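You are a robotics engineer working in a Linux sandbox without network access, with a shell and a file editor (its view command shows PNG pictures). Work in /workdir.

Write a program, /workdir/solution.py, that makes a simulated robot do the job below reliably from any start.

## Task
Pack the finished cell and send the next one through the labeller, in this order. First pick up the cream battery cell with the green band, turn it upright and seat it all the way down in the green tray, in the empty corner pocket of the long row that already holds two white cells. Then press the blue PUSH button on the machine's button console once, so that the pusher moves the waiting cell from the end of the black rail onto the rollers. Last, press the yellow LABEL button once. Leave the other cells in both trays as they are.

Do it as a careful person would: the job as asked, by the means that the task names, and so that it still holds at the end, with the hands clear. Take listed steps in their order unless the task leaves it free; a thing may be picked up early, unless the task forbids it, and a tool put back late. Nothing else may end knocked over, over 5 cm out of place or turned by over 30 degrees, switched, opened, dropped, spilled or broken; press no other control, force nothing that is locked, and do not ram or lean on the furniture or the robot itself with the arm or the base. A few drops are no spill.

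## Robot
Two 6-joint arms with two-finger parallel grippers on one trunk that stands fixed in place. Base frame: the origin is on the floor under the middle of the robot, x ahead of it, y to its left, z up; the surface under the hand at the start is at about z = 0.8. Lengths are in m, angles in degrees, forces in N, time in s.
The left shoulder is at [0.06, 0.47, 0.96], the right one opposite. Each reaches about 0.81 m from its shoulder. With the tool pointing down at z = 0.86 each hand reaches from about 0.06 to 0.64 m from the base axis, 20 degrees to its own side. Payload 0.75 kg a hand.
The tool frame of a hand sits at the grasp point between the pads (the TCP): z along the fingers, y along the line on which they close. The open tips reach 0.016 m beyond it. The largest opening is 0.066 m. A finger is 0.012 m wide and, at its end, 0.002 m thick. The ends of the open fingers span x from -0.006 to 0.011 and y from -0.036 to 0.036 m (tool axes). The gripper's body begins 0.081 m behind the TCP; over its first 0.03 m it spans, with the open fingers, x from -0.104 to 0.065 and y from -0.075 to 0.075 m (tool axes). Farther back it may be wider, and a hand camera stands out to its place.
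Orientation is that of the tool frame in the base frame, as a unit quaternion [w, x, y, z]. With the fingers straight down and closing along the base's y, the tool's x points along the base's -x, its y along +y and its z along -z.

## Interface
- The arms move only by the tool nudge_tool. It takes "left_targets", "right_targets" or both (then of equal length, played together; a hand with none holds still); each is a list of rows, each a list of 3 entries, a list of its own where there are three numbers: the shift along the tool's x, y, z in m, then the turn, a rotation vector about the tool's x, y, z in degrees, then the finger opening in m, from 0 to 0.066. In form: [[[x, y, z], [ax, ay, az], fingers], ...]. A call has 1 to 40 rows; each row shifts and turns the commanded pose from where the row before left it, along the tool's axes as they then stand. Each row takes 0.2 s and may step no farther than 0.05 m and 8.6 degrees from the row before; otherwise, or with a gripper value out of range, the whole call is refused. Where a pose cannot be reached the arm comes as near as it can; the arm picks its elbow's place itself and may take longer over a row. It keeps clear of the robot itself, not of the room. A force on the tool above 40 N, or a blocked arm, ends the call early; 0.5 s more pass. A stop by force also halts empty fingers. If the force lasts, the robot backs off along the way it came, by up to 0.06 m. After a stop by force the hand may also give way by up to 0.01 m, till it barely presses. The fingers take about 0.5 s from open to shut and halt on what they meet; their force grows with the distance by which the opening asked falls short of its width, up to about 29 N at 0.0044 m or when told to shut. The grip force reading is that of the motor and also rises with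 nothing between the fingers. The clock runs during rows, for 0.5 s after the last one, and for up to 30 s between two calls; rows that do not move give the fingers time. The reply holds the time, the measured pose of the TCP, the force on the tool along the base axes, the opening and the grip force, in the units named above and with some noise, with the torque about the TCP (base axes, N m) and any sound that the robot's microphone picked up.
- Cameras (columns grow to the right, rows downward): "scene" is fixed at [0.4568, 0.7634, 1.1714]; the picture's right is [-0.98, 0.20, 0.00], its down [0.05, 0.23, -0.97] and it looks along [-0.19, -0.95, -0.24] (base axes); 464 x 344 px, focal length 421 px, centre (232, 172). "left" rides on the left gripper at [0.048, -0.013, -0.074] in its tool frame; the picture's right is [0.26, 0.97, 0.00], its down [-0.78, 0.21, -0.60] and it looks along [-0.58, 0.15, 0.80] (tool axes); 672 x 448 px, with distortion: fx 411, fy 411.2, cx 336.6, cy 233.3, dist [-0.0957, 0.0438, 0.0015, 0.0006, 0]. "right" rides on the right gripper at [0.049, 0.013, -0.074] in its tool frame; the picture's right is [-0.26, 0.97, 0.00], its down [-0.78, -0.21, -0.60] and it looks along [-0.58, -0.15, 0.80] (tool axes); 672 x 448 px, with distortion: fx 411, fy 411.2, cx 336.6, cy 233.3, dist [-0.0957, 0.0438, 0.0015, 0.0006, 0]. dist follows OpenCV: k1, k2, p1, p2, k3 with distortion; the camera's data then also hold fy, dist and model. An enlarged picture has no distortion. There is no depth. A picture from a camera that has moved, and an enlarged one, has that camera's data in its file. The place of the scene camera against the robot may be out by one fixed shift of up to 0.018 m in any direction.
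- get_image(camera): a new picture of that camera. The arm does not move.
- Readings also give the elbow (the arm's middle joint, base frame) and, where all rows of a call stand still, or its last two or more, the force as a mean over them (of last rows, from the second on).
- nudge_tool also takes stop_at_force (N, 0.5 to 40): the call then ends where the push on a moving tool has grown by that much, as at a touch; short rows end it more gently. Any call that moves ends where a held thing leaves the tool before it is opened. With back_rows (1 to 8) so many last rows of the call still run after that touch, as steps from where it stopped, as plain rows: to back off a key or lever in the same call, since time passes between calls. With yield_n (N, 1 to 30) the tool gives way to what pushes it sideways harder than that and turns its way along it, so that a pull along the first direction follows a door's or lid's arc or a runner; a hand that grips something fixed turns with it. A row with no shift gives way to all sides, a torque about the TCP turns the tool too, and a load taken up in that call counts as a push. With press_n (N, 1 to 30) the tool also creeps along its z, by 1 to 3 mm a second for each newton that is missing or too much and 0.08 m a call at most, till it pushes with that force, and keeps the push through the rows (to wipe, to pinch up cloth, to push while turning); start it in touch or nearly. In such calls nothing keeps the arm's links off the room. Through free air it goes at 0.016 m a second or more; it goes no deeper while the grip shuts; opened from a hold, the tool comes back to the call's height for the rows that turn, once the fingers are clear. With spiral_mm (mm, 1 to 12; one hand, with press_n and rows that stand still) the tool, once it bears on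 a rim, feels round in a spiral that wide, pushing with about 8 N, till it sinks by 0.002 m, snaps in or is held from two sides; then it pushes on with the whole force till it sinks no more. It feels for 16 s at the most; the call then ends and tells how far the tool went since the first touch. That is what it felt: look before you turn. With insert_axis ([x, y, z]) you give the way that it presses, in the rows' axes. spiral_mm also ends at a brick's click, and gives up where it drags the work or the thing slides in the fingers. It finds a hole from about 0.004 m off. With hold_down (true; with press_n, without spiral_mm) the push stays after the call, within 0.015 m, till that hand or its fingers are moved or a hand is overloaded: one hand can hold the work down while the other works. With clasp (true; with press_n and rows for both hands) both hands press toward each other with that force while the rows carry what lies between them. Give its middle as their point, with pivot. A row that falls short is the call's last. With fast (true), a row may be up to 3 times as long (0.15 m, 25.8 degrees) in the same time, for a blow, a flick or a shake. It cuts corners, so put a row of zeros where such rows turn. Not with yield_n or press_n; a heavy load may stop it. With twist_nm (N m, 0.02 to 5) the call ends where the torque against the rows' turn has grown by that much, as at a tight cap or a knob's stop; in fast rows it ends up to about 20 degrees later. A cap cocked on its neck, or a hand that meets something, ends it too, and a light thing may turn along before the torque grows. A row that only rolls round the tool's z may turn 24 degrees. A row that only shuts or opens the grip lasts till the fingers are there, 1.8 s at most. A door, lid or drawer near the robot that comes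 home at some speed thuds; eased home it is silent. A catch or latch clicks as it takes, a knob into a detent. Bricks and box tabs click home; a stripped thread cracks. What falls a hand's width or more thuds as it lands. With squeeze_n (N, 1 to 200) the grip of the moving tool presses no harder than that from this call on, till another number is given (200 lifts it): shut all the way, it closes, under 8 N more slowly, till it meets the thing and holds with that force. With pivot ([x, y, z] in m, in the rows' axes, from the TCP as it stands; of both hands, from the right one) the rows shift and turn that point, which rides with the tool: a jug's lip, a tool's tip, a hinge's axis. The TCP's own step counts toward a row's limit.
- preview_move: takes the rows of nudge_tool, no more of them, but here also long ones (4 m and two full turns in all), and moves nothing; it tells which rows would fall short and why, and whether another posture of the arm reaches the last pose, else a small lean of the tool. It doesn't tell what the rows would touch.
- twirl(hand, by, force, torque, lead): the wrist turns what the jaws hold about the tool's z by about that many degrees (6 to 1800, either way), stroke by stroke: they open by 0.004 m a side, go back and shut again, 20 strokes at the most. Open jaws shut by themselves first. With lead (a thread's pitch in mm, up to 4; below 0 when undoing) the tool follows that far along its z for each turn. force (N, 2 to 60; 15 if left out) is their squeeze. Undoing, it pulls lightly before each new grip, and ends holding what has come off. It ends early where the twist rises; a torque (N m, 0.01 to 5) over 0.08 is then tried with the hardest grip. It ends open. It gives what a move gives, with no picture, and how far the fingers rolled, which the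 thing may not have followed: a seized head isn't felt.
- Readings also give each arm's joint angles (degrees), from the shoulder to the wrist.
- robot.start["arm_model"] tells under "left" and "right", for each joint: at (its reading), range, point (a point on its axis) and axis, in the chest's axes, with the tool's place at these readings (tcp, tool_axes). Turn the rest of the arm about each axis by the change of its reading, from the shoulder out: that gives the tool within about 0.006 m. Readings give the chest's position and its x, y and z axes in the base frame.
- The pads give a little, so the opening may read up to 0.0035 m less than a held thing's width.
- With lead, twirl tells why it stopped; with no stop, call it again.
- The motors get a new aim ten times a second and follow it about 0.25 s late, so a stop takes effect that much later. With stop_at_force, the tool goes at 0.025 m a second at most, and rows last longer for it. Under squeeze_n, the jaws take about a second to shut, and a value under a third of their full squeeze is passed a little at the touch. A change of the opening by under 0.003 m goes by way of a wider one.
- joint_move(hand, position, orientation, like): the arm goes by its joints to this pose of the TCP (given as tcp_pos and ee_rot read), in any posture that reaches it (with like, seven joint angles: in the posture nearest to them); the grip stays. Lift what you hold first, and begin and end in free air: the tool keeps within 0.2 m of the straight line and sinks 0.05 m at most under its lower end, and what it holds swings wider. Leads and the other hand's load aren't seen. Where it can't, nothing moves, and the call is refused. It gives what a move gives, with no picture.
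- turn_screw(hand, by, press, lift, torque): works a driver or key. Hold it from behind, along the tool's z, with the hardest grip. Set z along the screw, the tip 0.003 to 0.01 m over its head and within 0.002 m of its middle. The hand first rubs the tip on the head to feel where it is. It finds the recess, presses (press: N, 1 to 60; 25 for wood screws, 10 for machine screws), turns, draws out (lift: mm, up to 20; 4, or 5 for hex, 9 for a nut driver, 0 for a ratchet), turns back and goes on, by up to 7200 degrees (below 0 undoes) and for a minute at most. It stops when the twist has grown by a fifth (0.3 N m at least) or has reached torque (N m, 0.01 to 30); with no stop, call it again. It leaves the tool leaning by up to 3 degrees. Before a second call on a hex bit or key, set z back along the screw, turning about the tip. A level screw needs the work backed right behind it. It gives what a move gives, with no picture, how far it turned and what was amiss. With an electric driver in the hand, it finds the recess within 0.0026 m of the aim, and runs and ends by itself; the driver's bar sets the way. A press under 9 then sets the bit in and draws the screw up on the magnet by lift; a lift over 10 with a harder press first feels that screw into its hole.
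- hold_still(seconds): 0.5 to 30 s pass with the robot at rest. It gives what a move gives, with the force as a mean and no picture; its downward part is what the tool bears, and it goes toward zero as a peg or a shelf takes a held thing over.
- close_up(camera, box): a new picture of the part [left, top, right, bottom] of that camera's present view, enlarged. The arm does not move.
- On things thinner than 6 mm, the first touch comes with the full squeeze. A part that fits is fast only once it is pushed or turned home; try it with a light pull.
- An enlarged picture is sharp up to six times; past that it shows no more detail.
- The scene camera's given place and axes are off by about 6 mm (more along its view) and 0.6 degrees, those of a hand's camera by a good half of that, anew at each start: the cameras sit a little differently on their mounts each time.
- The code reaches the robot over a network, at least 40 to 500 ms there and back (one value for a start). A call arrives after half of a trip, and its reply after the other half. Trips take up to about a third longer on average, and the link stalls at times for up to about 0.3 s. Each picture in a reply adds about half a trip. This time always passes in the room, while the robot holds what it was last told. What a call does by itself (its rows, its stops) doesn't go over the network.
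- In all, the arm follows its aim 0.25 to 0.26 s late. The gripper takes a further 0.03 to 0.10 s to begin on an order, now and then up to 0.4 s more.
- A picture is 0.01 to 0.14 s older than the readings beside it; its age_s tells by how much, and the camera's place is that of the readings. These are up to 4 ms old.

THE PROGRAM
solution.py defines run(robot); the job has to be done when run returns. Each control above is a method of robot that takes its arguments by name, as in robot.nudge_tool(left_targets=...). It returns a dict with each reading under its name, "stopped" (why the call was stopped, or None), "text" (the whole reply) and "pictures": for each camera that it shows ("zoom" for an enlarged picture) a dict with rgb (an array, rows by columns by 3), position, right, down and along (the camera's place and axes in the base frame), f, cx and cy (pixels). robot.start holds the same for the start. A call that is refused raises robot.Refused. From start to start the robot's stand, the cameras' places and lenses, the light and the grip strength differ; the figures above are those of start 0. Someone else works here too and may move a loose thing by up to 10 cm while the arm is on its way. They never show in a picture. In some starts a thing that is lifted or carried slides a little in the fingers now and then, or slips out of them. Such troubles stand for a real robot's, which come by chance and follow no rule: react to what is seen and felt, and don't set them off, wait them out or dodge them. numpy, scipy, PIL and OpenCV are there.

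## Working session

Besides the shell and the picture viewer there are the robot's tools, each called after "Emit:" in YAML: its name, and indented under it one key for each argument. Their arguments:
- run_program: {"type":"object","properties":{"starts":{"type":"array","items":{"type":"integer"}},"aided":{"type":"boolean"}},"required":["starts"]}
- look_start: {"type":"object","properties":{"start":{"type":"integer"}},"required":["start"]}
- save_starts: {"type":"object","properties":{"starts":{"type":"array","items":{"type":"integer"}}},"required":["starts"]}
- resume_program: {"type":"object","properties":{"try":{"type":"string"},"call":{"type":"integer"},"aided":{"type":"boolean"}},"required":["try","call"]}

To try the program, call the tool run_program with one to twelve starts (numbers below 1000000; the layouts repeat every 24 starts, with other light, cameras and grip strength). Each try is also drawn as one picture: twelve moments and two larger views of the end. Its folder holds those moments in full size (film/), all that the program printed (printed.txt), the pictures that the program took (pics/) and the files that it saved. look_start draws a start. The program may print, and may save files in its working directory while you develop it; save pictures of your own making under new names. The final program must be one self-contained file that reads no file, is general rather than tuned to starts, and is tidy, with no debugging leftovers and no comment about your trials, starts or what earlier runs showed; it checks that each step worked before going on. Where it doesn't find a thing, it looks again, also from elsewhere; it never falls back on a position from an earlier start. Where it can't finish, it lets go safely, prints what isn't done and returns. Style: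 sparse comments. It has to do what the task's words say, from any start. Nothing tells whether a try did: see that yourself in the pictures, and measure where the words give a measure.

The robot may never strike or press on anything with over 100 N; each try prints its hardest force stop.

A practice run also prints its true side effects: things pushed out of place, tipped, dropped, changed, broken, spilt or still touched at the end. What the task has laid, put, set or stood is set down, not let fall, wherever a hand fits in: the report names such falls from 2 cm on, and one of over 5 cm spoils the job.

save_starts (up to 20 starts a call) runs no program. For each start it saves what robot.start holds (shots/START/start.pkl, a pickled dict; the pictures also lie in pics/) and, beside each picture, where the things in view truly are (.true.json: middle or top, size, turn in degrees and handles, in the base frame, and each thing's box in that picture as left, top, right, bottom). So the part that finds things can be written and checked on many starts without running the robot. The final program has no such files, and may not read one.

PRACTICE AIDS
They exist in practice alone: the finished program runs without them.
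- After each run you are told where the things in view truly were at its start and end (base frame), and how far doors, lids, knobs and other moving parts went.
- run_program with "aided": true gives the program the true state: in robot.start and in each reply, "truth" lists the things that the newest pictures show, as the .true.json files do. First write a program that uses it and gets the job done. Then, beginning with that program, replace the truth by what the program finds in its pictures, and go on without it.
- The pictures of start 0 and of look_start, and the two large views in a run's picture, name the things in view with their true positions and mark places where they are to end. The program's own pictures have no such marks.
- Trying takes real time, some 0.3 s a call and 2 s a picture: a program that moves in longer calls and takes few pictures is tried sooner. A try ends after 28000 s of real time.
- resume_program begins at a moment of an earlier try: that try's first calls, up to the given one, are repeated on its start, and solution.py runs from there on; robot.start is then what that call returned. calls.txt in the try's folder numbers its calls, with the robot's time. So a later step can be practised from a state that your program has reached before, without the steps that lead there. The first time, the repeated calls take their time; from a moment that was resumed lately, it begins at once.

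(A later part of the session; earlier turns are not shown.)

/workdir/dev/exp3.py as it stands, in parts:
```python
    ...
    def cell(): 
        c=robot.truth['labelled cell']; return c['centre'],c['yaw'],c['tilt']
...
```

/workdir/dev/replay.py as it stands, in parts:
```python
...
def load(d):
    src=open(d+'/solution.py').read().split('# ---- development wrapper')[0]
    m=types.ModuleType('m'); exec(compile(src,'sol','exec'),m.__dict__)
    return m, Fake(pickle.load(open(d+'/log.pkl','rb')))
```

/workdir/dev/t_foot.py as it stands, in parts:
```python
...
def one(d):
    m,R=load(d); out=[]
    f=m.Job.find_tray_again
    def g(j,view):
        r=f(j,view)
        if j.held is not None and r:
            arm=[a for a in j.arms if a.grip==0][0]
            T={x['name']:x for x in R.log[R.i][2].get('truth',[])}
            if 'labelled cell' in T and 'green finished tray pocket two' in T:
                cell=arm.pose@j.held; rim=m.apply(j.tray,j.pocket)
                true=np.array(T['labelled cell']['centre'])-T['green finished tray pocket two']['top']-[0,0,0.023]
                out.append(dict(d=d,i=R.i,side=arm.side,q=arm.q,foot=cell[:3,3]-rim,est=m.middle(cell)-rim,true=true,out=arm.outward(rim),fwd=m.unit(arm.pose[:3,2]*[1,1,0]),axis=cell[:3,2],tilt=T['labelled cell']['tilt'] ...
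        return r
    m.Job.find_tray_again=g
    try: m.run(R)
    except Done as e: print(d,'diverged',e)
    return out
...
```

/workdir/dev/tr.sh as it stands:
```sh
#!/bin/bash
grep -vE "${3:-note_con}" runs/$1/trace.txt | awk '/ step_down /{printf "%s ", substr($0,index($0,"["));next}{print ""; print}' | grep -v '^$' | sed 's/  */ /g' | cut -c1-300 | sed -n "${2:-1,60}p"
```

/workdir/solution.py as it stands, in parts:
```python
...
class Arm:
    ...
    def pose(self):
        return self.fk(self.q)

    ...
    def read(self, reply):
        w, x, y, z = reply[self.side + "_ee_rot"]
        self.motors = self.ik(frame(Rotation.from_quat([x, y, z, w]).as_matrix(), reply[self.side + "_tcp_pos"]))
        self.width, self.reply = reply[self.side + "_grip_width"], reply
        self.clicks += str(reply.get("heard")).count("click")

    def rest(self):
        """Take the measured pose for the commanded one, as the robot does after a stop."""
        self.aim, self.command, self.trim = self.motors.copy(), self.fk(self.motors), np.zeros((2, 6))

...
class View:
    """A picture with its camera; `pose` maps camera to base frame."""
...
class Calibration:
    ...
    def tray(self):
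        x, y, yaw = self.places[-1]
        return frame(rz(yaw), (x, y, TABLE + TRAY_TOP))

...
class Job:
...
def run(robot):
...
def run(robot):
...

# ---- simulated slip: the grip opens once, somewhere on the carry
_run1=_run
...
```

Emit:
run_program:
  starts: [0,1,2,3,4,5]
  aided: true

```text
start 0: the program ran to its end; ended at 208 s after 67 calls; force stops 0; side effects: none; picture: runs/037_start0/film.png
truly, at the start (base frame, m): labelled cell middle [0.38, 0.195, 0.811], turned 0.0 degrees; green finished tray pocket two top [0.371, 0.067, 0.803], turned 180.0 degrees; blue push button middle [0.517, 0.031, 0.857], slid to -0.0 (shut 0.0, open 0.003); yellow label button middle [0.517, -0.009, 0.857], slid to -0.0 (shut 0.0, open 0.003); stock cell middle [0.371, -0.047, 0.838], turned -90.0 degrees; stock cell middle [0.371, -0.009, 0.838], turned -90.0 degrees; stock cell middle [0.409, -0.047, 0.838], turned -90.0 degrees; green finished tray middle [0.39, 0.01, 0.813], turned 180.0 degrees; red emergency stop middle [0.517, -0.142, 0.877], slid to 0.0 (shut 0.0, open 0.006); black reset button middle [0.517, -0.089, 0.857], slid to -0.0 (shut 0.0, open 0.003); green cycle button middle [0.517, -0.049, 0.857], slid to -0.0 (shut 0.0, open 0.003); white feed button middle [0.517, 0.071, 0.857], slid to -0.0 (shut 0.0, open 0.003); new cell middle [0.519, 0.153, 0.838], turned -61.0 degrees; new cell middle [0.519, 0.191, 0.838], turned -99.0 degrees; red main switch middle [0.571, -0.142, 0.862], turned to 90.0 degrees (shut 0.0, open 90.0); new cell middle [0.519, 0.229, 0.838], turned 94.0 degrees
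truly, at the end (base frame, m): labelled cell middle [0.372, 0.066, 0.838], turned 22.0 degrees; green finished tray pocket two top [0.371, 0.067, 0.803], turned -180.0 degrees; blue push button middle [0.517, 0.031, 0.857], slid to -0.0 (shut 0.0, open 0.003); yellow label button middle [0.517, -0.009, 0.857], slid to -0.0 (shut 0.0, open 0.003); new cell middle [0.519, 0.267, 0.838], turned -111.0 degrees; new cell middle [0.519, 0.229, 0.838], turned 94.0 degrees; cleaning brush middle [0.52, -0.37, 0.817], turned -96.0 degrees; red emergency stop middle [0.517, -0.142, 0.877], slid to 0.0 (shut 0.0, open 0.006); new cell middle [0.519, 0.191, 0.838], turned -99.0 degrees; stock cell middle [0.371, -0.047, 0.838], turned -90.0 degrees; new cell middle [0.557, 0.267, 0.838], turned 129.0 degrees; new cell middle [0.519, 0.153, 0.838], turned -61.0 degrees
truly, parts that move: blue push button slides from 0 (shut) to 3 (open) mm: -0 at the start, -0 to -0 on the way, -0 at the end; yellow label button slides from 0 (shut) to 3 (open) mm: -0 at the start, -0 to -0 on the way, -0 at the end; red emergency stop slides from 0 (shut) to 6 (open) mm: 0 at the start, 0 to 0 on the way, 0 at the end; black reset button slides from 0 (shut) to 3 (open) mm: -0 at the start, -0 to -0 on the way, -0 at the end; green cycle button slides from 0 (shut) to 3 (open) mm: -0 at the start, -0 to -0 on the way, -0 at the end; white feed button slides from 0 (shut) to 3 (open) mm: -0 at the start, -0 to -0 on the way, -0 at the end; red main switch turns from 0 (shut) to 90 (open) degrees: 90 at the start, 90 to 90 on the way, 90 at the end; red tester probe slides from 0 (shut) to 13 (open) mm: 0 at the start, 0 to 0 on the way, 0 at the end
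DROP at share 0.72 [366.4 135.5 879.9] width 0.0197
cpu 18 heard [] {'pick': 1, 'feel_in': 1, 'lay_down': 0, 'recover': 1, 'back_away': 0, 'EXC': 1}

start 1: the program ran to its end; ended at 155 s after 43 calls; force stops 0; side effects: none; picture: runs/037_start1/film.png
truly, at the start (base frame, m): labelled cell middle [0.38, 0.145, 0.811], turned 0.0 degrees; green finished tray pocket two top [0.371, 0.017, 0.803], turned -180.0 degrees; blue push button middle [0.517, -0.019, 0.857], slid to -0.0 (shut 0.0, open 0.003); yellow label button middle [0.517, -0.059, 0.857], slid to -0.0 (shut 0.0, open 0.003); stock cell middle [0.371, -0.097, 0.838], turned -90.0 degrees; stock cell middle [0.409, -0.097, 0.838], turned -90.0 degrees; stock cell middle [0.371, -0.059, 0.838], turned -90.0 degrees; red emergency stop middle [0.517, -0.192, 0.877], slid to 0.0 (shut 0.0, open 0.006); green finished tray middle [0.39, -0.04, 0.813], turned -180.0 degrees; black reset button middle [0.517, -0.139, 0.857], slid to -0.0 (shut 0.0, open 0.003); green cycle button middle [0.517, -0.099, 0.857], slid to -0.0 (shut 0.0, open 0.003); red main switch middle [0.571, -0.192, 0.862], turned to 90.0 degrees (shut 0.0, open 90.0); white feed button middle [0.517, 0.021, 0.857], slid to -0.0 (shut 0.0, open 0.003); new cell middle [0.519, 0.103, 0.838], turned -61.0 degrees; new cell middle [0.519, 0.141, 0.838], turned -99.0 degrees; new cell middle [0.519, 0.179, 0.838], turned 94.0 degrees
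truly, at the end (base frame, m): labelled cell middle [0.371, 0.017, 0.838], turned 139.0 degrees; green finished tray pocket two top [0.371, 0.017, 0.803], turned -180.0 degrees; blue push button middle [0.517, -0.019, 0.857], slid to -0.0 (shut 0.0, open 0.003); yellow label button middle [0.517, -0.059, 0.857], slid to -0.0 (shut 0.0, open 0.003); stock cell middle [0.371, -0.097, 0.838], turned -90.0 degrees; red emergency stop middle [0.517, -0.192, 0.877], slid to 0.0 (shut 0.0, open 0.006); stock cell middle [0.409, -0.097, 0.838], turned -90.0 degrees; stock cell middle [0.371, -0.059, 0.838], turned -90.0 degrees; cleaning brush middle [0.52, -0.42, 0.817], turned -96.0 degrees; black reset button middle [0.517, -0.139, 0.857], slid to -0.0 (shut 0.0, open 0.003); new cell middle [0.519, 0.179, 0.838], turned 94.0 degrees
truly, parts that move: blue push button slides from 0 (shut) to 3 (open) mm: -0 at the start, -0 to -0 on the way, -0 at the end; yellow label button slides from 0 (shut) to 3 (open) mm: -0 at the start, -0 to -0 on the way, -0 at the end; red emergency stop slides from 0 (shut) to 6 (open) mm: 0 at the start, 0 to 0 on the way, 0 at the end; black reset button slides from 0 (shut) to 3 (open) mm: -0 at the start, -0 to -0 on the way, -0 at the end; green cycle button slides from 0 (shut) to 3 (open) mm: -0 at the start, -0 to -0 on the way, -0 at the end; red main switch turns from 0 (shut) to 90 (open) degrees: 90 at the start, 90 to 90 on the way, 90 at the end; white feed button slides from 0 (shut) to 3 (open) mm: -0 at the start, -0 to -0 on the way, -0 at the end; red tester probe slides from 0 (shut) to 13 (open) mm: 0 at the start, 0 to 0 on the way, 0 at the end
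DROP at share 0.99 [368.4  15.3 894. ] width 0.0
cpu 12 heard [] {'pick': 1, 'feel_in': 0, 'lay_down': 0, 'recover': 1, 'back_away': 0, 'EXC': 1}

start 2: the program ran to its end; ended at 243 s after 100 calls; force stops 0; side effects: none; picture: runs/037_start2/film.png
truly, at the start (base frame, m): labelled cell middle [0.38, 0.095, 0.811], turned 0.0 degrees; green finished tray pocket two top [0.371, -0.033, 0.803], turned -180.0 degrees; blue push button middle [0.517, -0.069, 0.857], slid to -0.0 (shut 0.0, open 0.003); yellow label button middle [0.517, -0.109, 0.857], slid to -0.0 (shut 0.0, open 0.003); stock cell middle [0.371, -0.147, 0.838], turned -90.0 degrees; red emergency stop middle [0.517, -0.242, 0.877], slid to 0.0 (shut 0.0, open 0.006); stock cell middle [0.409, -0.147, 0.838], turned -90.0 degrees; stock cell middle [0.371, -0.109, 0.838], turned -90.0 degrees; black reset button middle [0.517, -0.189, 0.857], slid to -0.0 (shut 0.0, open 0.003); green cycle button middle [0.517, -0.149, 0.857], slid to -0.0 (shut 0.0, open 0.003); green finished tray middle [0.39, -0.09, 0.813], turned -180.0 degrees; red main switch middle [0.571, -0.242, 0.862], turned to 90.0 degrees (shut 0.0, open 90.0); white feed button middle [0.517, -0.029, 0.857], slid to -0.0 (shut 0.0, open 0.003); new cell middle [0.519, 0.091, 0.838], turned -99.0 degrees; new cell middle [0.519, 0.129, 0.838], turned 94.0 degrees; new cell middle [0.519, 0.053, 0.838], turned -61.0 degrees
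truly, at the end (base frame, m): labelled cell middle [0.372, -0.031, 0.838], turned 86.0 degrees; green finished tray pocket two top [0.371, -0.032, 0.803], turned 180.0 degrees; blue push button middle [0.517, -0.069, 0.857], slid to -0.0 (shut 0.0, open 0.003); yellow label button middle [0.517, -0.109, 0.857], slid to -0.0 (shut 0.0, open 0.003); stock cell middle [0.371, -0.146, 0.838], turned -90.0 degrees; stock cell middle [0.409, -0.146, 0.838], turned -90.0 degrees; stock cell middle [0.371, -0.108, 0.838], turned -90.0 degrees; red emergency stop middle [0.517, -0.242, 0.877], slid to 0.0 (shut 0.0, open 0.006); black reset button middle [0.517, -0.189, 0.857], slid to -0.0 (shut 0.0, open 0.003); green finished tray middle [0.39, -0.089, 0.813], turned 180.0 degrees; green cycle button middle [0.517, -0.149, 0.857], slid to -0.0 (shut 0.0, open 0.003); red main switch middle [0.571, -0.242, 0.862], turned to 90.0 degrees (shut 0.0, open 90.0)
truly, parts that move: blue push button slides from 0 (shut) to 3 (open) mm: -0 at the start, -0 to -0 on the way, -0 at the end; yellow label button slides from 0 (shut) to 3 (open) mm: -0 at the start, -0 to -0 on the way, -0 at the end; red emergency stop slides from 0 (shut) to 6 (open) mm: 0 at the start, 0 to 0 on the way, 0 at the end; black reset button slides from 0 (shut) to 3 (open) mm: -0 at the start, -0 to -0 on the way, -0 at the end; green cycle button slides from 0 (shut) to 3 (open) mm: -0 at the start, -0 to -0 on the way, -0 at the end; red main switch turns from 0 (shut) to 90 (open) degrees: 90 at the start, 90 to 90 on the way, 90 at the end; white feed button slides from 0 (shut) to 3 (open) mm: -0 at the start, -0 to -0 on the way, -0 at the end
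DROP at share 0.18 [373.6  40.7 841. ] width 0.0
cpu 19 heard [] {'pick': 3, 'feel_in': 1, 'lay_down': 0, 'recover': 1, 'back_away': 0, 'EXC': 1}

start 3: the program ran to its end; ended at 185 s after 68 calls; force stops 0; side effects: none; picture: runs/037_start3/film.png
truly, at the start (base frame, m): labelled cell middle [0.38, 0.195, 0.811], turned 0.0 degrees; green finished tray pocket two top [0.371, 0.067, 0.803], turned 180.0 degrees; blue push button middle [0.517, 0.031, 0.857], slid to -0.0 (shut 0.0, open 0.003); yellow label button middle [0.517, -0.009, 0.857], slid to -0.0 (shut 0.0, open 0.003); stock cell middle [0.371, -0.047, 0.838], turned -90.0 degrees; stock cell middle [0.371, -0.009, 0.838], turned -90.0 degrees; stock cell middle [0.409, -0.047, 0.838], turned -90.0 degrees; green finished tray middle [0.39, 0.01, 0.813], turned 180.0 degrees; white feed button middle [0.517, 0.071, 0.857], slid to -0.0 (shut 0.0, open 0.003); new cell middle [0.519, 0.153, 0.838], turned -61.0 degrees; new cell middle [0.519, 0.191, 0.838], turned -99.0 degrees; red emergency stop middle [0.517, -0.142, 0.877], slid to 0.0 (shut 0.0, open 0.006); new cell middle [0.519, 0.229, 0.838], turned 94.0 degrees; black reset button middle [0.517, -0.089, 0.857], slid to -0.0 (shut 0.0, open 0.003); green cycle button middle [0.517, -0.049, 0.857], slid to -0.0 (shut 0.0, open 0.003); new cell middle [0.519, 0.267, 0.838], turned -111.0 degrees
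truly, at the end (base frame, m): labelled cell middle [0.369, 0.067, 0.838], turned 31.0 degrees; green finished tray pocket two top [0.37, 0.067, 0.803], turned -180.0 degrees; blue push button middle [0.517, 0.031, 0.857], slid to -0.0 (shut 0.0, open 0.003); yellow label button middle [0.517, -0.009, 0.857], slid to -0.0 (shut 0.0, open 0.003); new cell middle [0.519, 0.267, 0.838], turned -111.0 degrees; new cell middle [0.519, 0.229, 0.838], turned 94.0 degrees; cleaning brush middle [0.52, -0.37, 0.817], turned -96.0 degrees; new cell middle [0.519, 0.191, 0.838], turned -99.0 degrees; red emergency stop middle [0.517, -0.142, 0.877], slid to 0.0 (shut 0.0, open 0.006); stock cell middle [0.371, -0.047, 0.838], turned -90.0 degrees; new cell middle [0.557, 0.267, 0.838], turned 129.0 degrees
truly, parts that move: blue push button slides from 0 (shut) to 3 (open) mm: -0 at the start, -0 to -0 on the way, -0 at the end; yellow label button slides from 0 (shut) to 3 (open) mm: -0 at the start, -0 to -0 on the way, -0 at the end; white feed button slides from 0 (shut) to 3 (open) mm: -0 at the start, -0 to -0 on the way, -0 at the end; red emergency stop slides from 0 (shut) to 6 (open) mm: 0 at the start, 0 to 0 on the way, 0 at the end; black reset button slides from 0 (shut) to 3 (open) mm: -0 at the start, -0 to -0 on the way, -0 at the end; green cycle button slides from 0 (shut) to 3 (open) mm: -0 at the start, -0 to -0 on the way, -0 at the end; red main switch turns from 0 (shut) to 90 (open) degrees: 90 at the start, 90 to 90 on the way, 90 at the end; red tester probe slides from 0 (shut) to 13 (open) mm: 0 at the start, 0 to 0 on the way, 0 at the end
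DROP at share 0.90 [374.   86.3 906.1] width 0.0192
cpu 16 heard [] {'pick': 1, 'feel_in': 1, 'lay_down': 0, 'recover': 1, 'back_away': 0, 'EXC': 1}

start 4: the program ran to its end; ended at 489 s after 132 calls; force stops 0; side effects: done cell on the floor; picture: runs/037_start4/film.png
truly, at the start (base frame, m): labelled cell middle [0.38, 0.145, 0.811], turned 0.0 degrees; green finished tray pocket two top [0.371, 0.017, 0.803], turned 180.0 degrees; blue push button middle [0.517, -0.019, 0.857], slid to -0.0 (shut 0.0, open 0.003); yellow label button middle [0.517, -0.059, 0.857], slid to -0.0 (shut 0.0, open 0.003); stock cell middle [0.371, -0.097, 0.838], turned -90.0 degrees; stock cell middle [0.371, -0.059, 0.838], turned -90.0 degrees; stock cell middle [0.409, -0.097, 0.838], turned -90.0 degrees; green finished tray middle [0.39, -0.04, 0.813], turned 180.0 degrees; new cell middle [0.519, 0.179, 0.838], turned 94.0 degrees; new cell middle [0.519, 0.141, 0.838], turned -99.0 degrees; new cell middle [0.519, 0.217, 0.838], turned -111.0 degrees; new cell middle [0.519, 0.103, 0.838], turned -61.0 degrees; red emergency stop middle [0.517, -0.192, 0.877], slid to 0.0 (shut 0.0, open 0.006); white feed button middle [0.517, 0.021, 0.857], slid to -0.0 (shut 0.0, open 0.003); black reset button middle [0.517, -0.139, 0.857], slid to -0.0 (shut 0.0, open 0.003); green cycle button middle [0.517, -0.099, 0.857], slid to -0.0 (shut 0.0, open 0.003)
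truly, at the end (base frame, m): green finished tray pocket two top [0.371, 0.017, 0.803], turned -180.0 degrees; blue push button middle [0.517, -0.019, 0.857], slid to -0.0 (shut 0.0, open 0.003); yellow label button middle [0.517, -0.059, 0.857], slid to -0.0 (shut 0.0, open 0.003); stock cell middle [0.371, -0.097, 0.838], turned -90.0 degrees; red emergency stop middle [0.517, -0.192, 0.877], slid to 0.0 (shut 0.0, open 0.006); stock cell middle [0.409, -0.097, 0.838], turned -90.0 degrees; red tester probe middle [0.522, 0.43, 0.856], slid to 0.0 (shut 0.0, open 0.013); stock cell middle [0.371, -0.059, 0.838], turned -90.0 degrees; new cell middle [0.519, 0.217, 0.838], turned -111.0 degrees; cleaning brush middle [0.52, -0.42, 0.817], turned -96.0 degrees; black reset button middle [0.517, -0.139, 0.857], slid to -0.0 (shut 0.0, open 0.003); new cell middle [0.519, 0.179, 0.838], turned 94.0 degrees
truly, parts that move: blue push button slides from 0 (shut) to 3 (open) mm: -0 at the start, -0 to -0 on the way, -0 at the end; yellow label button slides from 0 (shut) to 3 (open) mm: -0 at the start, -0 to -0 on the way, -0 at the end; red emergency stop slides from 0 (shut) to 6 (open) mm: 0 at the start, 0 to 0 on the way, 0 at the end; white feed button slides from 0 (shut) to 3 (open) mm: -0 at the start, -0 to -0 on the way, -0 at the end; black reset button slides from 0 (shut) to 3 (open) mm: -0 at the start, -0 to -0 on the way, -0 at the end; green cycle button slides from 0 (shut) to 3 (open) mm: -0 at the start, -0 to -0 on the way, -0 at the end; red main switch turns from 0 (shut) to 90 (open) degrees: 90 at the start, 90 to 90 on the way, 90 at the end; red tester probe slides from 0 (shut) to 13 (open) mm: 0 at the start, 0 to 0 on the way, 0 at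 the end
DROP at share 0.60 [377.8  60.5 876. ] width 0.0
Not done: seat the cream cell in the green tray; press PUSH; press LABEL (the cream cell was not found).
cpu 28 heard [(38, 'thud')] {'pick': 1, 'feel_in': 0, 'lay_down': 0, 'recover': 1, 'back_away': 0, 'EXC': 2}

start 5: the program ran to its end; ended at 347 s after 115 calls; force stops 0; side effects: none; picture: runs/037_start5/film.png
truly, at the start (base frame, m): labelled cell middle [0.38, 0.095, 0.811], turned 0.0 degrees; green finished tray pocket two top [0.371, -0.033, 0.803], turned -180.0 degrees; blue push button middle [0.517, -0.069, 0.857], slid to -0.0 (shut 0.0, open 0.003); yellow label button middle [0.517, -0.109, 0.857], slid to -0.0 (shut 0.0, open 0.003); stock cell middle [0.371, -0.147, 0.838], turned -90.0 degrees; red emergency stop middle [0.517, -0.242, 0.877], slid to 0.0 (shut 0.0, open 0.006); stock cell middle [0.409, -0.147, 0.838], turned -90.0 degrees; stock cell middle [0.371, -0.109, 0.838], turned -90.0 degrees; black reset button middle [0.517, -0.189, 0.857], slid to -0.0 (shut 0.0, open 0.003); green cycle button middle [0.517, -0.149, 0.857], slid to -0.0 (shut 0.0, open 0.003); green finished tray middle [0.39, -0.09, 0.813], turned -180.0 degrees; red main switch middle [0.571, -0.242, 0.862], turned to 90.0 degrees (shut 0.0, open 90.0); white feed button middle [0.517, -0.029, 0.857], slid to -0.0 (shut 0.0, open 0.003); new cell middle [0.519, 0.053, 0.838], turned -61.0 degrees; new cell middle [0.519, 0.091, 0.838], turned -99.0 degrees; new cell middle [0.519, 0.129, 0.838], turned 94.0 degrees
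truly, at the end (base frame, m): labelled cell middle [0.372, 0.017, 0.825], turned 12.0 degrees; green finished tray pocket two top [0.371, -0.033, 0.803], turned -180.0 degrees; blue push button middle [0.517, -0.069, 0.857], slid to -0.0 (shut 0.0, open 0.003); yellow label button middle [0.517, -0.109, 0.857], slid to -0.0 (shut 0.0, open 0.003); stock cell middle [0.371, -0.147, 0.838], turned -90.0 degrees; stock cell middle [0.409, -0.147, 0.838], turned -90.0 degrees; red emergency stop middle [0.517, -0.242, 0.877], slid to 0.0 (shut 0.0, open 0.006); stock cell middle [0.371, -0.109, 0.838], turned -90.0 degrees; black reset button middle [0.517, -0.189, 0.857], slid to -0.0 (shut 0.0, open 0.003); green finished tray middle [0.39, -0.09, 0.813], turned -180.0 degrees; new cell middle [0.519, 0.167, 0.838], turned -110.0 degrees; green cycle button middle [0.517, -0.149, 0.857], slid to -0.0 (shut 0.0, open 0.003)
truly, parts that move: blue push button slides from 0 (shut) to 3 (open) mm: -0 at the start, -0 to -0 on the way, -0 at the end; yellow label button slides from 0 (shut) to 3 (open) mm: -0 at the start, -0 to -0 on the way, -0 at the end; red emergency stop slides from 0 (shut) to 6 (open) mm: 0 at the start, 0 to 0 on the way, 0 at the end; black reset button slides from 0 (shut) to 3 (open) mm: -0 at the start, -0 to -0 on the way, -0 at the end; green cycle button slides from 0 (shut) to 3 (open) mm: -0 at the start, -0 to -0 on the way, -0 at the end; red main switch turns from 0 (shut) to 90 (open) degrees: 90 at the start, 90 to 90 on the way, 90 at the end; white feed button slides from 0 (shut) to 3 (open) mm: -0 at the start, -0 to -0 on the way, -0 at the end; red tester probe slides from 0 (shut) to 13 (open) mm: 0 at the start, 0 to 0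 on the way, 0 at the end
DROP at share 0.38 [370.1  -2.  864.5] width 0.0
Not done: seat the cream cell in the green tray; press PUSH; press LABEL (the cell would not go into its pocket).
cpu 48 heard [] {'pick': 12, 'feel_in': 0, 'lay_down': 0, 'recover': 1, 'back_away': 0, 'EXC': 2}
```

```bash
cd /workdir && dev/tr.sh 037_start5 1,50 'note_con|find_tray' | cut -c1-200; echo; dev/tr.sh 037_start2 1,40 'note_con|find_tray'| cut -c1-200; echo; dev/tr.sh 037_start4 1,18 'note_con|find_tray'| cut -c1-200
```

```text
22 t95 note_cell True [377.4 94.3 811.5] 90 0.0 ([0.38, 0.095, 0.811], 0.0, 90)
22 t95 survey [array([ 0.4, 0.2, -0.3, -0.6, 0.6, -0.1]), array([ 0.7, 0. , 0. , -1.6, 0.6, 0.2])] n 8 1 cost 14.3 tray [386.4 -91.2 826. ] con [516.3 -71.5 861. ] -0.9
25 t111 note_cell True [375.8 93.3 811.3] 90 -0.0 ([0.38, 0.095, 0.811], 0.0, 90)
27 t115 note_cell True [376.4 95.2 811. ] 90 -0.01 ([0.38, 0.095, 0.811], 0.0, 90)
30 t121 note_cell True [376.7 94.8 811.7] 90 -0.01 ([0.38, 0.095, 0.811], 0.0, 90)
33 t129 pick True right [ 54. 48. 67. 31. 41. -55.] 0.0202 ([0.379, 0.094, 0.82], -1.0, 89)
34 t129 gauge [-39.2 -1.1 36.7] [47. 1.1]
37 t138 EXC bring Stopped('slipped')
39 t144 recover 
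40 t144 note_cell False
42 t150 note_cell True [373.1 28.3 810.7] 106 0.0 ([0.372, 0.017, 0.825], 12.0, 65)
42 t150 find_cell 
42 t150 turning_grasp 
45 t164 note_cell True [366.6 23.5 815. ] 80 0.01 ([0.372, 0.017, 0.825], 12.0, 65)
46 t167 pick False left [ 55. 43. 58. 0. 79. 161.] 0.0661 ([0.372, 0.017, 0.825], 12.0, 65)
47 t167 note_cell True [367. 24. 815.8] 80 0.0 ([0.372, 0.017, 0.825], 12.0, 65)
47 t167 find_cell 
47 t167 turning_grasp 
49 t173 note_cell True [367.8 26.2 812.5] 86 -0.0 ([0.372, 0.017, 0.825], 12.0, 65)
52 t180 note_cell False
53 t186 pick False left [ 55. 42. 59. -0. 79. 141.] 0.0661 ([0.372, 0.017, 0.825], 12.0, 65)
54 t186 note_cell True [367.4 25.9 812.6] 84 0.0 ([0.372, 0.017, 0.825], 12.0, 65)
54 t186 find_cell 
54 t186 turning_grasp 
56 t190 note_cell True [365.5 17.8 806.9] 86 0.12 ([0.372, 0.017, 0.825], 12.0, 65)
58 t196 note_cell False
59 t200 pick False left [ 52. 34. 76. 12. 59. 133.] 0.0661 ([0.372, 0.017, 0.825], 12.0, 65)
60 t200 note_cell True [367.7 21.8 814.5] 85 0.01 ([0.372, 0.017, 0.825], 12.0, 65)
60 t200 find_cell 
60 t200 turning_grasp 
62 t206 note_cell True [367.6 26.4 813. ] 85 -0.0 ([0.372, 0.017, 0.825], 12.0, 65)
64 t211 note_cell True [368.7 15. 825.5] 90 0.42 ([0.372, 0.017, 0.825], 12.0, 65)
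65 t216 pick False left [ 55. 42. 58. 0. 80. 140.] 0.0661 ([0.372, 0.017, 0.825], 12.0, 65)
66 t216 note_cell True [367.6 25.6 813.3] 85 0.0 ([0.372, 0.017, 0.825], 12.0, 65)
66 t216 find_cell 
66 t216 turning_grasp 
68 t221 note_cell True [365.9 18.4 806.4] 86 0.12 ([0.372, 0.017, 0.825], 12.0, 65)
70 t226 note_cell False
71 t232 pick False left [ 52. 34. 76. 12. 59. 133.] 0.0661 ([0.372, 0.017, 0.825], 12.0, 65)
72 t232 note_cell True [367.7 21.4 814.9] 85 0.01 ([0.372, 0.017, 0.825], 12.0, 65)
72 t232 find_cell 
72 t232 turning_grasp 
74 t237 note_cell True [367.8 26.5 812.7] 85 -0.0 ([0.372, 0.017, 0.825], 12.0, 65)
76 t243 note_cell True [369.1 14.9 825.5] 89 0.42 ([0.372, 0.017, 0.825], 12.0, 65)
77 t248 pick False left [ 55. 42. 59. -0. 79. 141.] 0.0661 ([0.372, 0.017, 0.825], 12.0, 65)
78 t248 note_cell True [367.4 25.7 812.9] 85 0.0 ([0.372, 0.017, 0.825], 12.0, 65)
78 t248 find_cell 
78 t248 turning_grasp 
80 t253 note_cell True [366.1 18.2 806.5] 86 0.13 ([0.372, 0.017, 0.825], 12.0, 65)
83 t260 note_cell False

23 t86 note_cell True [378.2 94.6 811.4] 90 0.0 ([0.38, 0.095, 0.811], 0.0, 90)
23 t86 survey [array([ 0.7, -0. , -0. , -0.9, -0.6, -0.5]), array([-0. , -0.1, 0.1, 0.1, 0.6, 0.3])] n 8 1 cost 9.6 tray [387.5 -90.8 826. ] con [517.1 -70.7 861. ] -1.7
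26 t100 note_cell True [377.9 94.2 811.1] 90 -0.0 ([0.38, 0.095, 0.811], 0.0, 90)
30 t106 note_cell True [378. 95.1 811. ] 90 -0.01 ([0.38, 0.095, 0.811], 0.0, 90)
34 t112 note_cell True [378.3 94.9 811.3] 90 -0.01 ([0.38, 0.095, 0.811], 0.0, 90)
37 t118 pick True right [ 54. 47. 67. 32. 40. -56.] 0.0203 ([0.379, 0.094, 0.821], 0.0, 90)
38 t118 gauge [-39.9 -0.8 37.6] [46.9 0.8]
41 t125 EXC bring Stopped('slipped')
43 t129 recover 
44 t129 note_cell False
46 t135 note_cell True [372.7 59.9 811.1] 89 0.0 ([0.375, 0.061, 0.811], 0.0, 90)
46 t135 find_cell 
48 t140 note_cell False
49 t142 pick False right [ 50. 33. 82. 34. 41. -61.] 0.066 ([0.375, 0.061, 0.811], 0.0, 90)
50 t142 note_cell True [372.6 59.2 811.6] 89 -0.0 ([0.375, 0.061, 0.811], 0.0, 90)
50 t142 find_cell 
52 t145 note_cell True [372.4 59.7 811.9] 89 -0.0 ([0.375, 0.061, 0.811], 0.0, 90)
58 t156 note_cell True [372.8 61.3 811.1] 90 -0.01 ([0.375, 0.061, 0.811], 0.0, 90)
63 t164 note_cell True [373.2 61.1 811.4] 89 -0.01 ([0.375, 0.061, 0.811], 0.0, 90)
66 t171 pick True right [ 52. 40. 78. 36. 36. -63.] 0.0203 ([0.377, 0.065, 0.837], -1.0, 91)
67 t171 gauge [-38.8 -0.4 39. ] [46.9 0.4]
70 t183 gauge [-38.8 -0.2 39.1] [46.8 0.2]
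70 t183 bring True [ 73. 49. 60. -53. 89. -66.] foot-rim [ 3.5 0.2 15.2] tilt [-0.6 0. ] ([0.374, -0.033, 0.876], 86.0, 1)
[ 4.9 0.2 14. ] [ 3.4 0.2 14.9] [ 1.9 0.1 13.6] [ 0.1 -0.6 12.1] [ 0. -0.4 11.7] [ 0.2 -0.2 10.9] [ 0. -0.2 10.4] [ 0.1 -0.3 9.5] [-0.3 0. 6.9] [0.4 0.6 5.7] [0.7 0.5 3.5] [0.8 0.5 2.7] [ 0.8 0.2 -0.4
93 t223 feel_in foot-rim [ 1.2 2.4 -22.6] tilt [-1.6 -0.6] ([0.371, -0.031, 0.838], 86.0, 2)
94 t223 gauge [-36.3 0.4 42.4] [44.7 -0.4]
97 t232 seat True
98 t232 note_cell True [369.9 -31.7 836.8] -175 1.0 ([0.372, -0.031, 0.838], 86.0, 0)
98 t232 find_cell 
98 t232 pack 

23 t87 note_cell True [379.4 143.6 811. ] 90 0.0 ([0.38, 0.145, 0.811], 0.0, 90)
23 t87 survey [array([-0.6, -0.1, -0.4, 3.1, -0. , -2.3]), array([-0.9, -0.7, 0.9, 2.1, -0.3, 0.5])] n 8 1 cost 18.0 tray [388.6 -42.4 826. ] con [517.3 -21.4 861. ] -1.4
26 t102 note_cell True [381.7 140.9 812.8] 90 -0.01 ([0.38, 0.145, 0.811], 0.0, 90)
29 t107 note_cell True [381. 140.8 812.3] 90 -0.02 ([0.38, 0.145, 0.811], 0.0, 90)
31 t110 note_cell True [381.1 140.8 812.7] 90 -0.01 ([0.38, 0.145, 0.811], 0.0, 90)
34 t117 pick True left [ 55. 54. 54. -20. 102. 146.] 0.0204 ([0.379, 0.145, 0.823], -1.0, 90)
35 t117 gauge [-39.7 -1.2 36.6] [46.9 1.3]
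38 t129 EXC bring Stopped('slipped')
40 t134 recover 
41 t134 note_cell False
43 t142 note_cell False
45 t151 note_cell False
47 t160 note_cell False
49 t163 note_cell False
51 t172 note_cell False
53 t181 note_cell False
55 t186 note_cell False
57 t195 note_cell False
```

View /workdir/runs/037_start5/film.png

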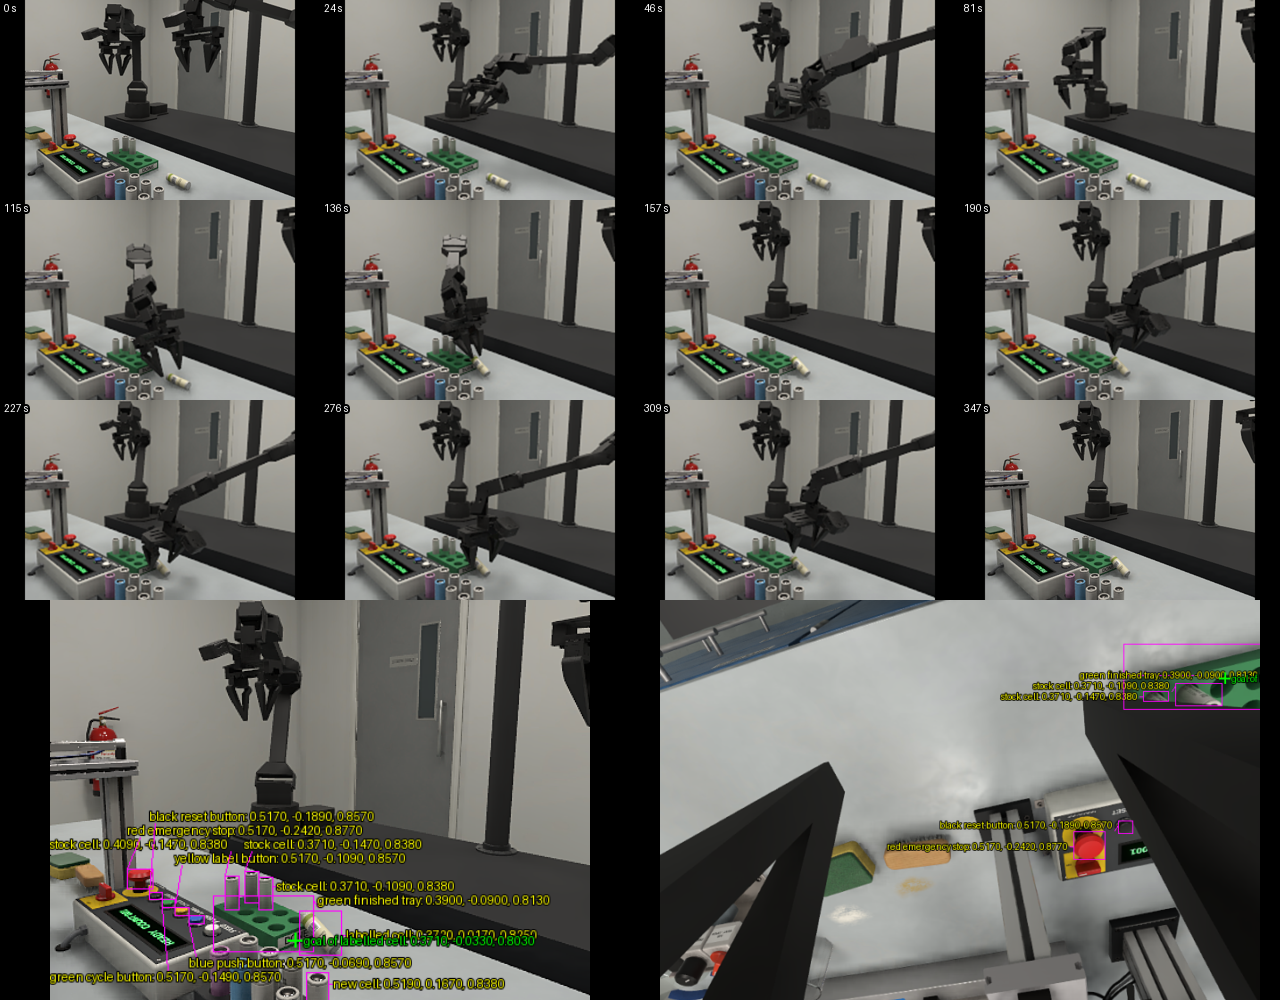

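```bash
cd /workdir && cat dev/replay.py; ls runs/037_start5 | head; python3 - <<'E'
import pickle
L=pickle.load(open('runs/037_start5/log.pkl','rb'))
print([x for x in L[45][2]['truth'] if 'labelled' in x['name']])
E
```

```text
import pickle, sys, runpy, types, numpy as np
class Done(BaseException): pass
class Fake:
    class Refused(Exception): pass
    def __init__(s,log): s.log=log; s.i=0; s.start=log[0][2]
    def __getattr__(s,n):
        def f(**kw):
            s.i+=1
            if s.i>=len(s.log) or s.log[s.i][0]!=n: raise Done((s.i,n))
            return s.log[s.i][2]
        return f
def load(d):
    src=open(d+'/solution.py').read().split('# ---- development wrapper')[0]
    m=types.ModuleType('m'); exec(compile(src,'sol','exec'),m.__dict__)
    return m, Fake(pickle.load(open(d+'/log.pkl','rb')))
calls.txt
film
film.png
log.pkl
pics
printed.txt
solution.py
trace.txt
[{'name': 'labelled cell', 'centre': [0.372, 0.017, 0.825], 'size': [0.021, 0.021, 0.07], 'yaw': 12.0, 'tilt': 65, 'foot_top_z': [0.797, 0.852]}]
```

```bash
cd /workdir && cat > dev/mk_rest.py <<'E'
import sys,glob,pickle,os; sys.path.insert(0,'dev')
from replay import *
out=pickle.load(open('dev/rest.pkl','rb')) if os.path.exists('dev/rest.pkl') else []
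for d in sys.argv[1:]:
    m,f=load(d); out=[o for o in out if o['d']!=d]
    init=m.View.__init__
    def init2(s,pic,init=init): init(s,pic); s.pic=pic; s.i=f.i
    m.View.__init__=init2
    nc=m.Job.note_cell
    def note(j,v,nc=nc):
        tr=[x for x in f.log[v.i][2].get('truth') or [] if x['name']=='labelled cell']
        r=nc(j,v)
        out.append(dict(d=d,i=v.i,pic=v.pic,pose=v.pose.copy(),tray=j.tray.copy(),truth=tr[0] if tr else None,found=j.cell.copy() if r else None,console=j.console,filled=j.filled,offsets=[a.offsets for a in j.arms]))
        return r
    m.Job.note_cell=note
    if 'DROP' in open(d+'/printed.txt').read():
        src=open(d+'/solution.py').read(); m.__dict__['_run']=m.run; m.__dict__['_mm']=lambda v:v
        exec(src[src.index('# ---- simulated'):],m.__dict__); run=m._run
    else: run=m.run
    try: run(f)
    except Done as e: print('diverged',e)
    print(d,f.i,len(f.log),len(out))
pickle.dump(out,open('dev/rest.pkl','wb'))
E
python3 dev/mk_rest.py runs/037_start{1,2,4,5} runs/035_start{20,21,5,6} 2>&1 | cut -c1-200
```

```text
DROP at share 0.99 [0.36844647 0.01531585 0.89402466] width 0.0
runs/037_start1 43 44 5
DROP at share 0.18 [0.37356459 0.04070708 0.84099649] width 0.0
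runs/037_start2 100 101 17
DROP at share 0.60 [0.37775796 0.0604546  0.87599074] width 0.0
Not done: seat the cream cell in the green tray; press PUSH; press LABEL (the cream cell was not found).
runs/037_start4 132 133 61
DROP at share 0.38 [ 0.37014489 -0.0019953   0.86453756] width 0.0
Not done: seat the cream cell in the green tray; press PUSH; press LABEL (the cell would not go into its pocket).
runs/037_start5 115 116 99
runs/035_start20 90 91 104
runs/035_start21 89 90 109
runs/035_start5 89 90 114
runs/035_start6 86 87 119
```

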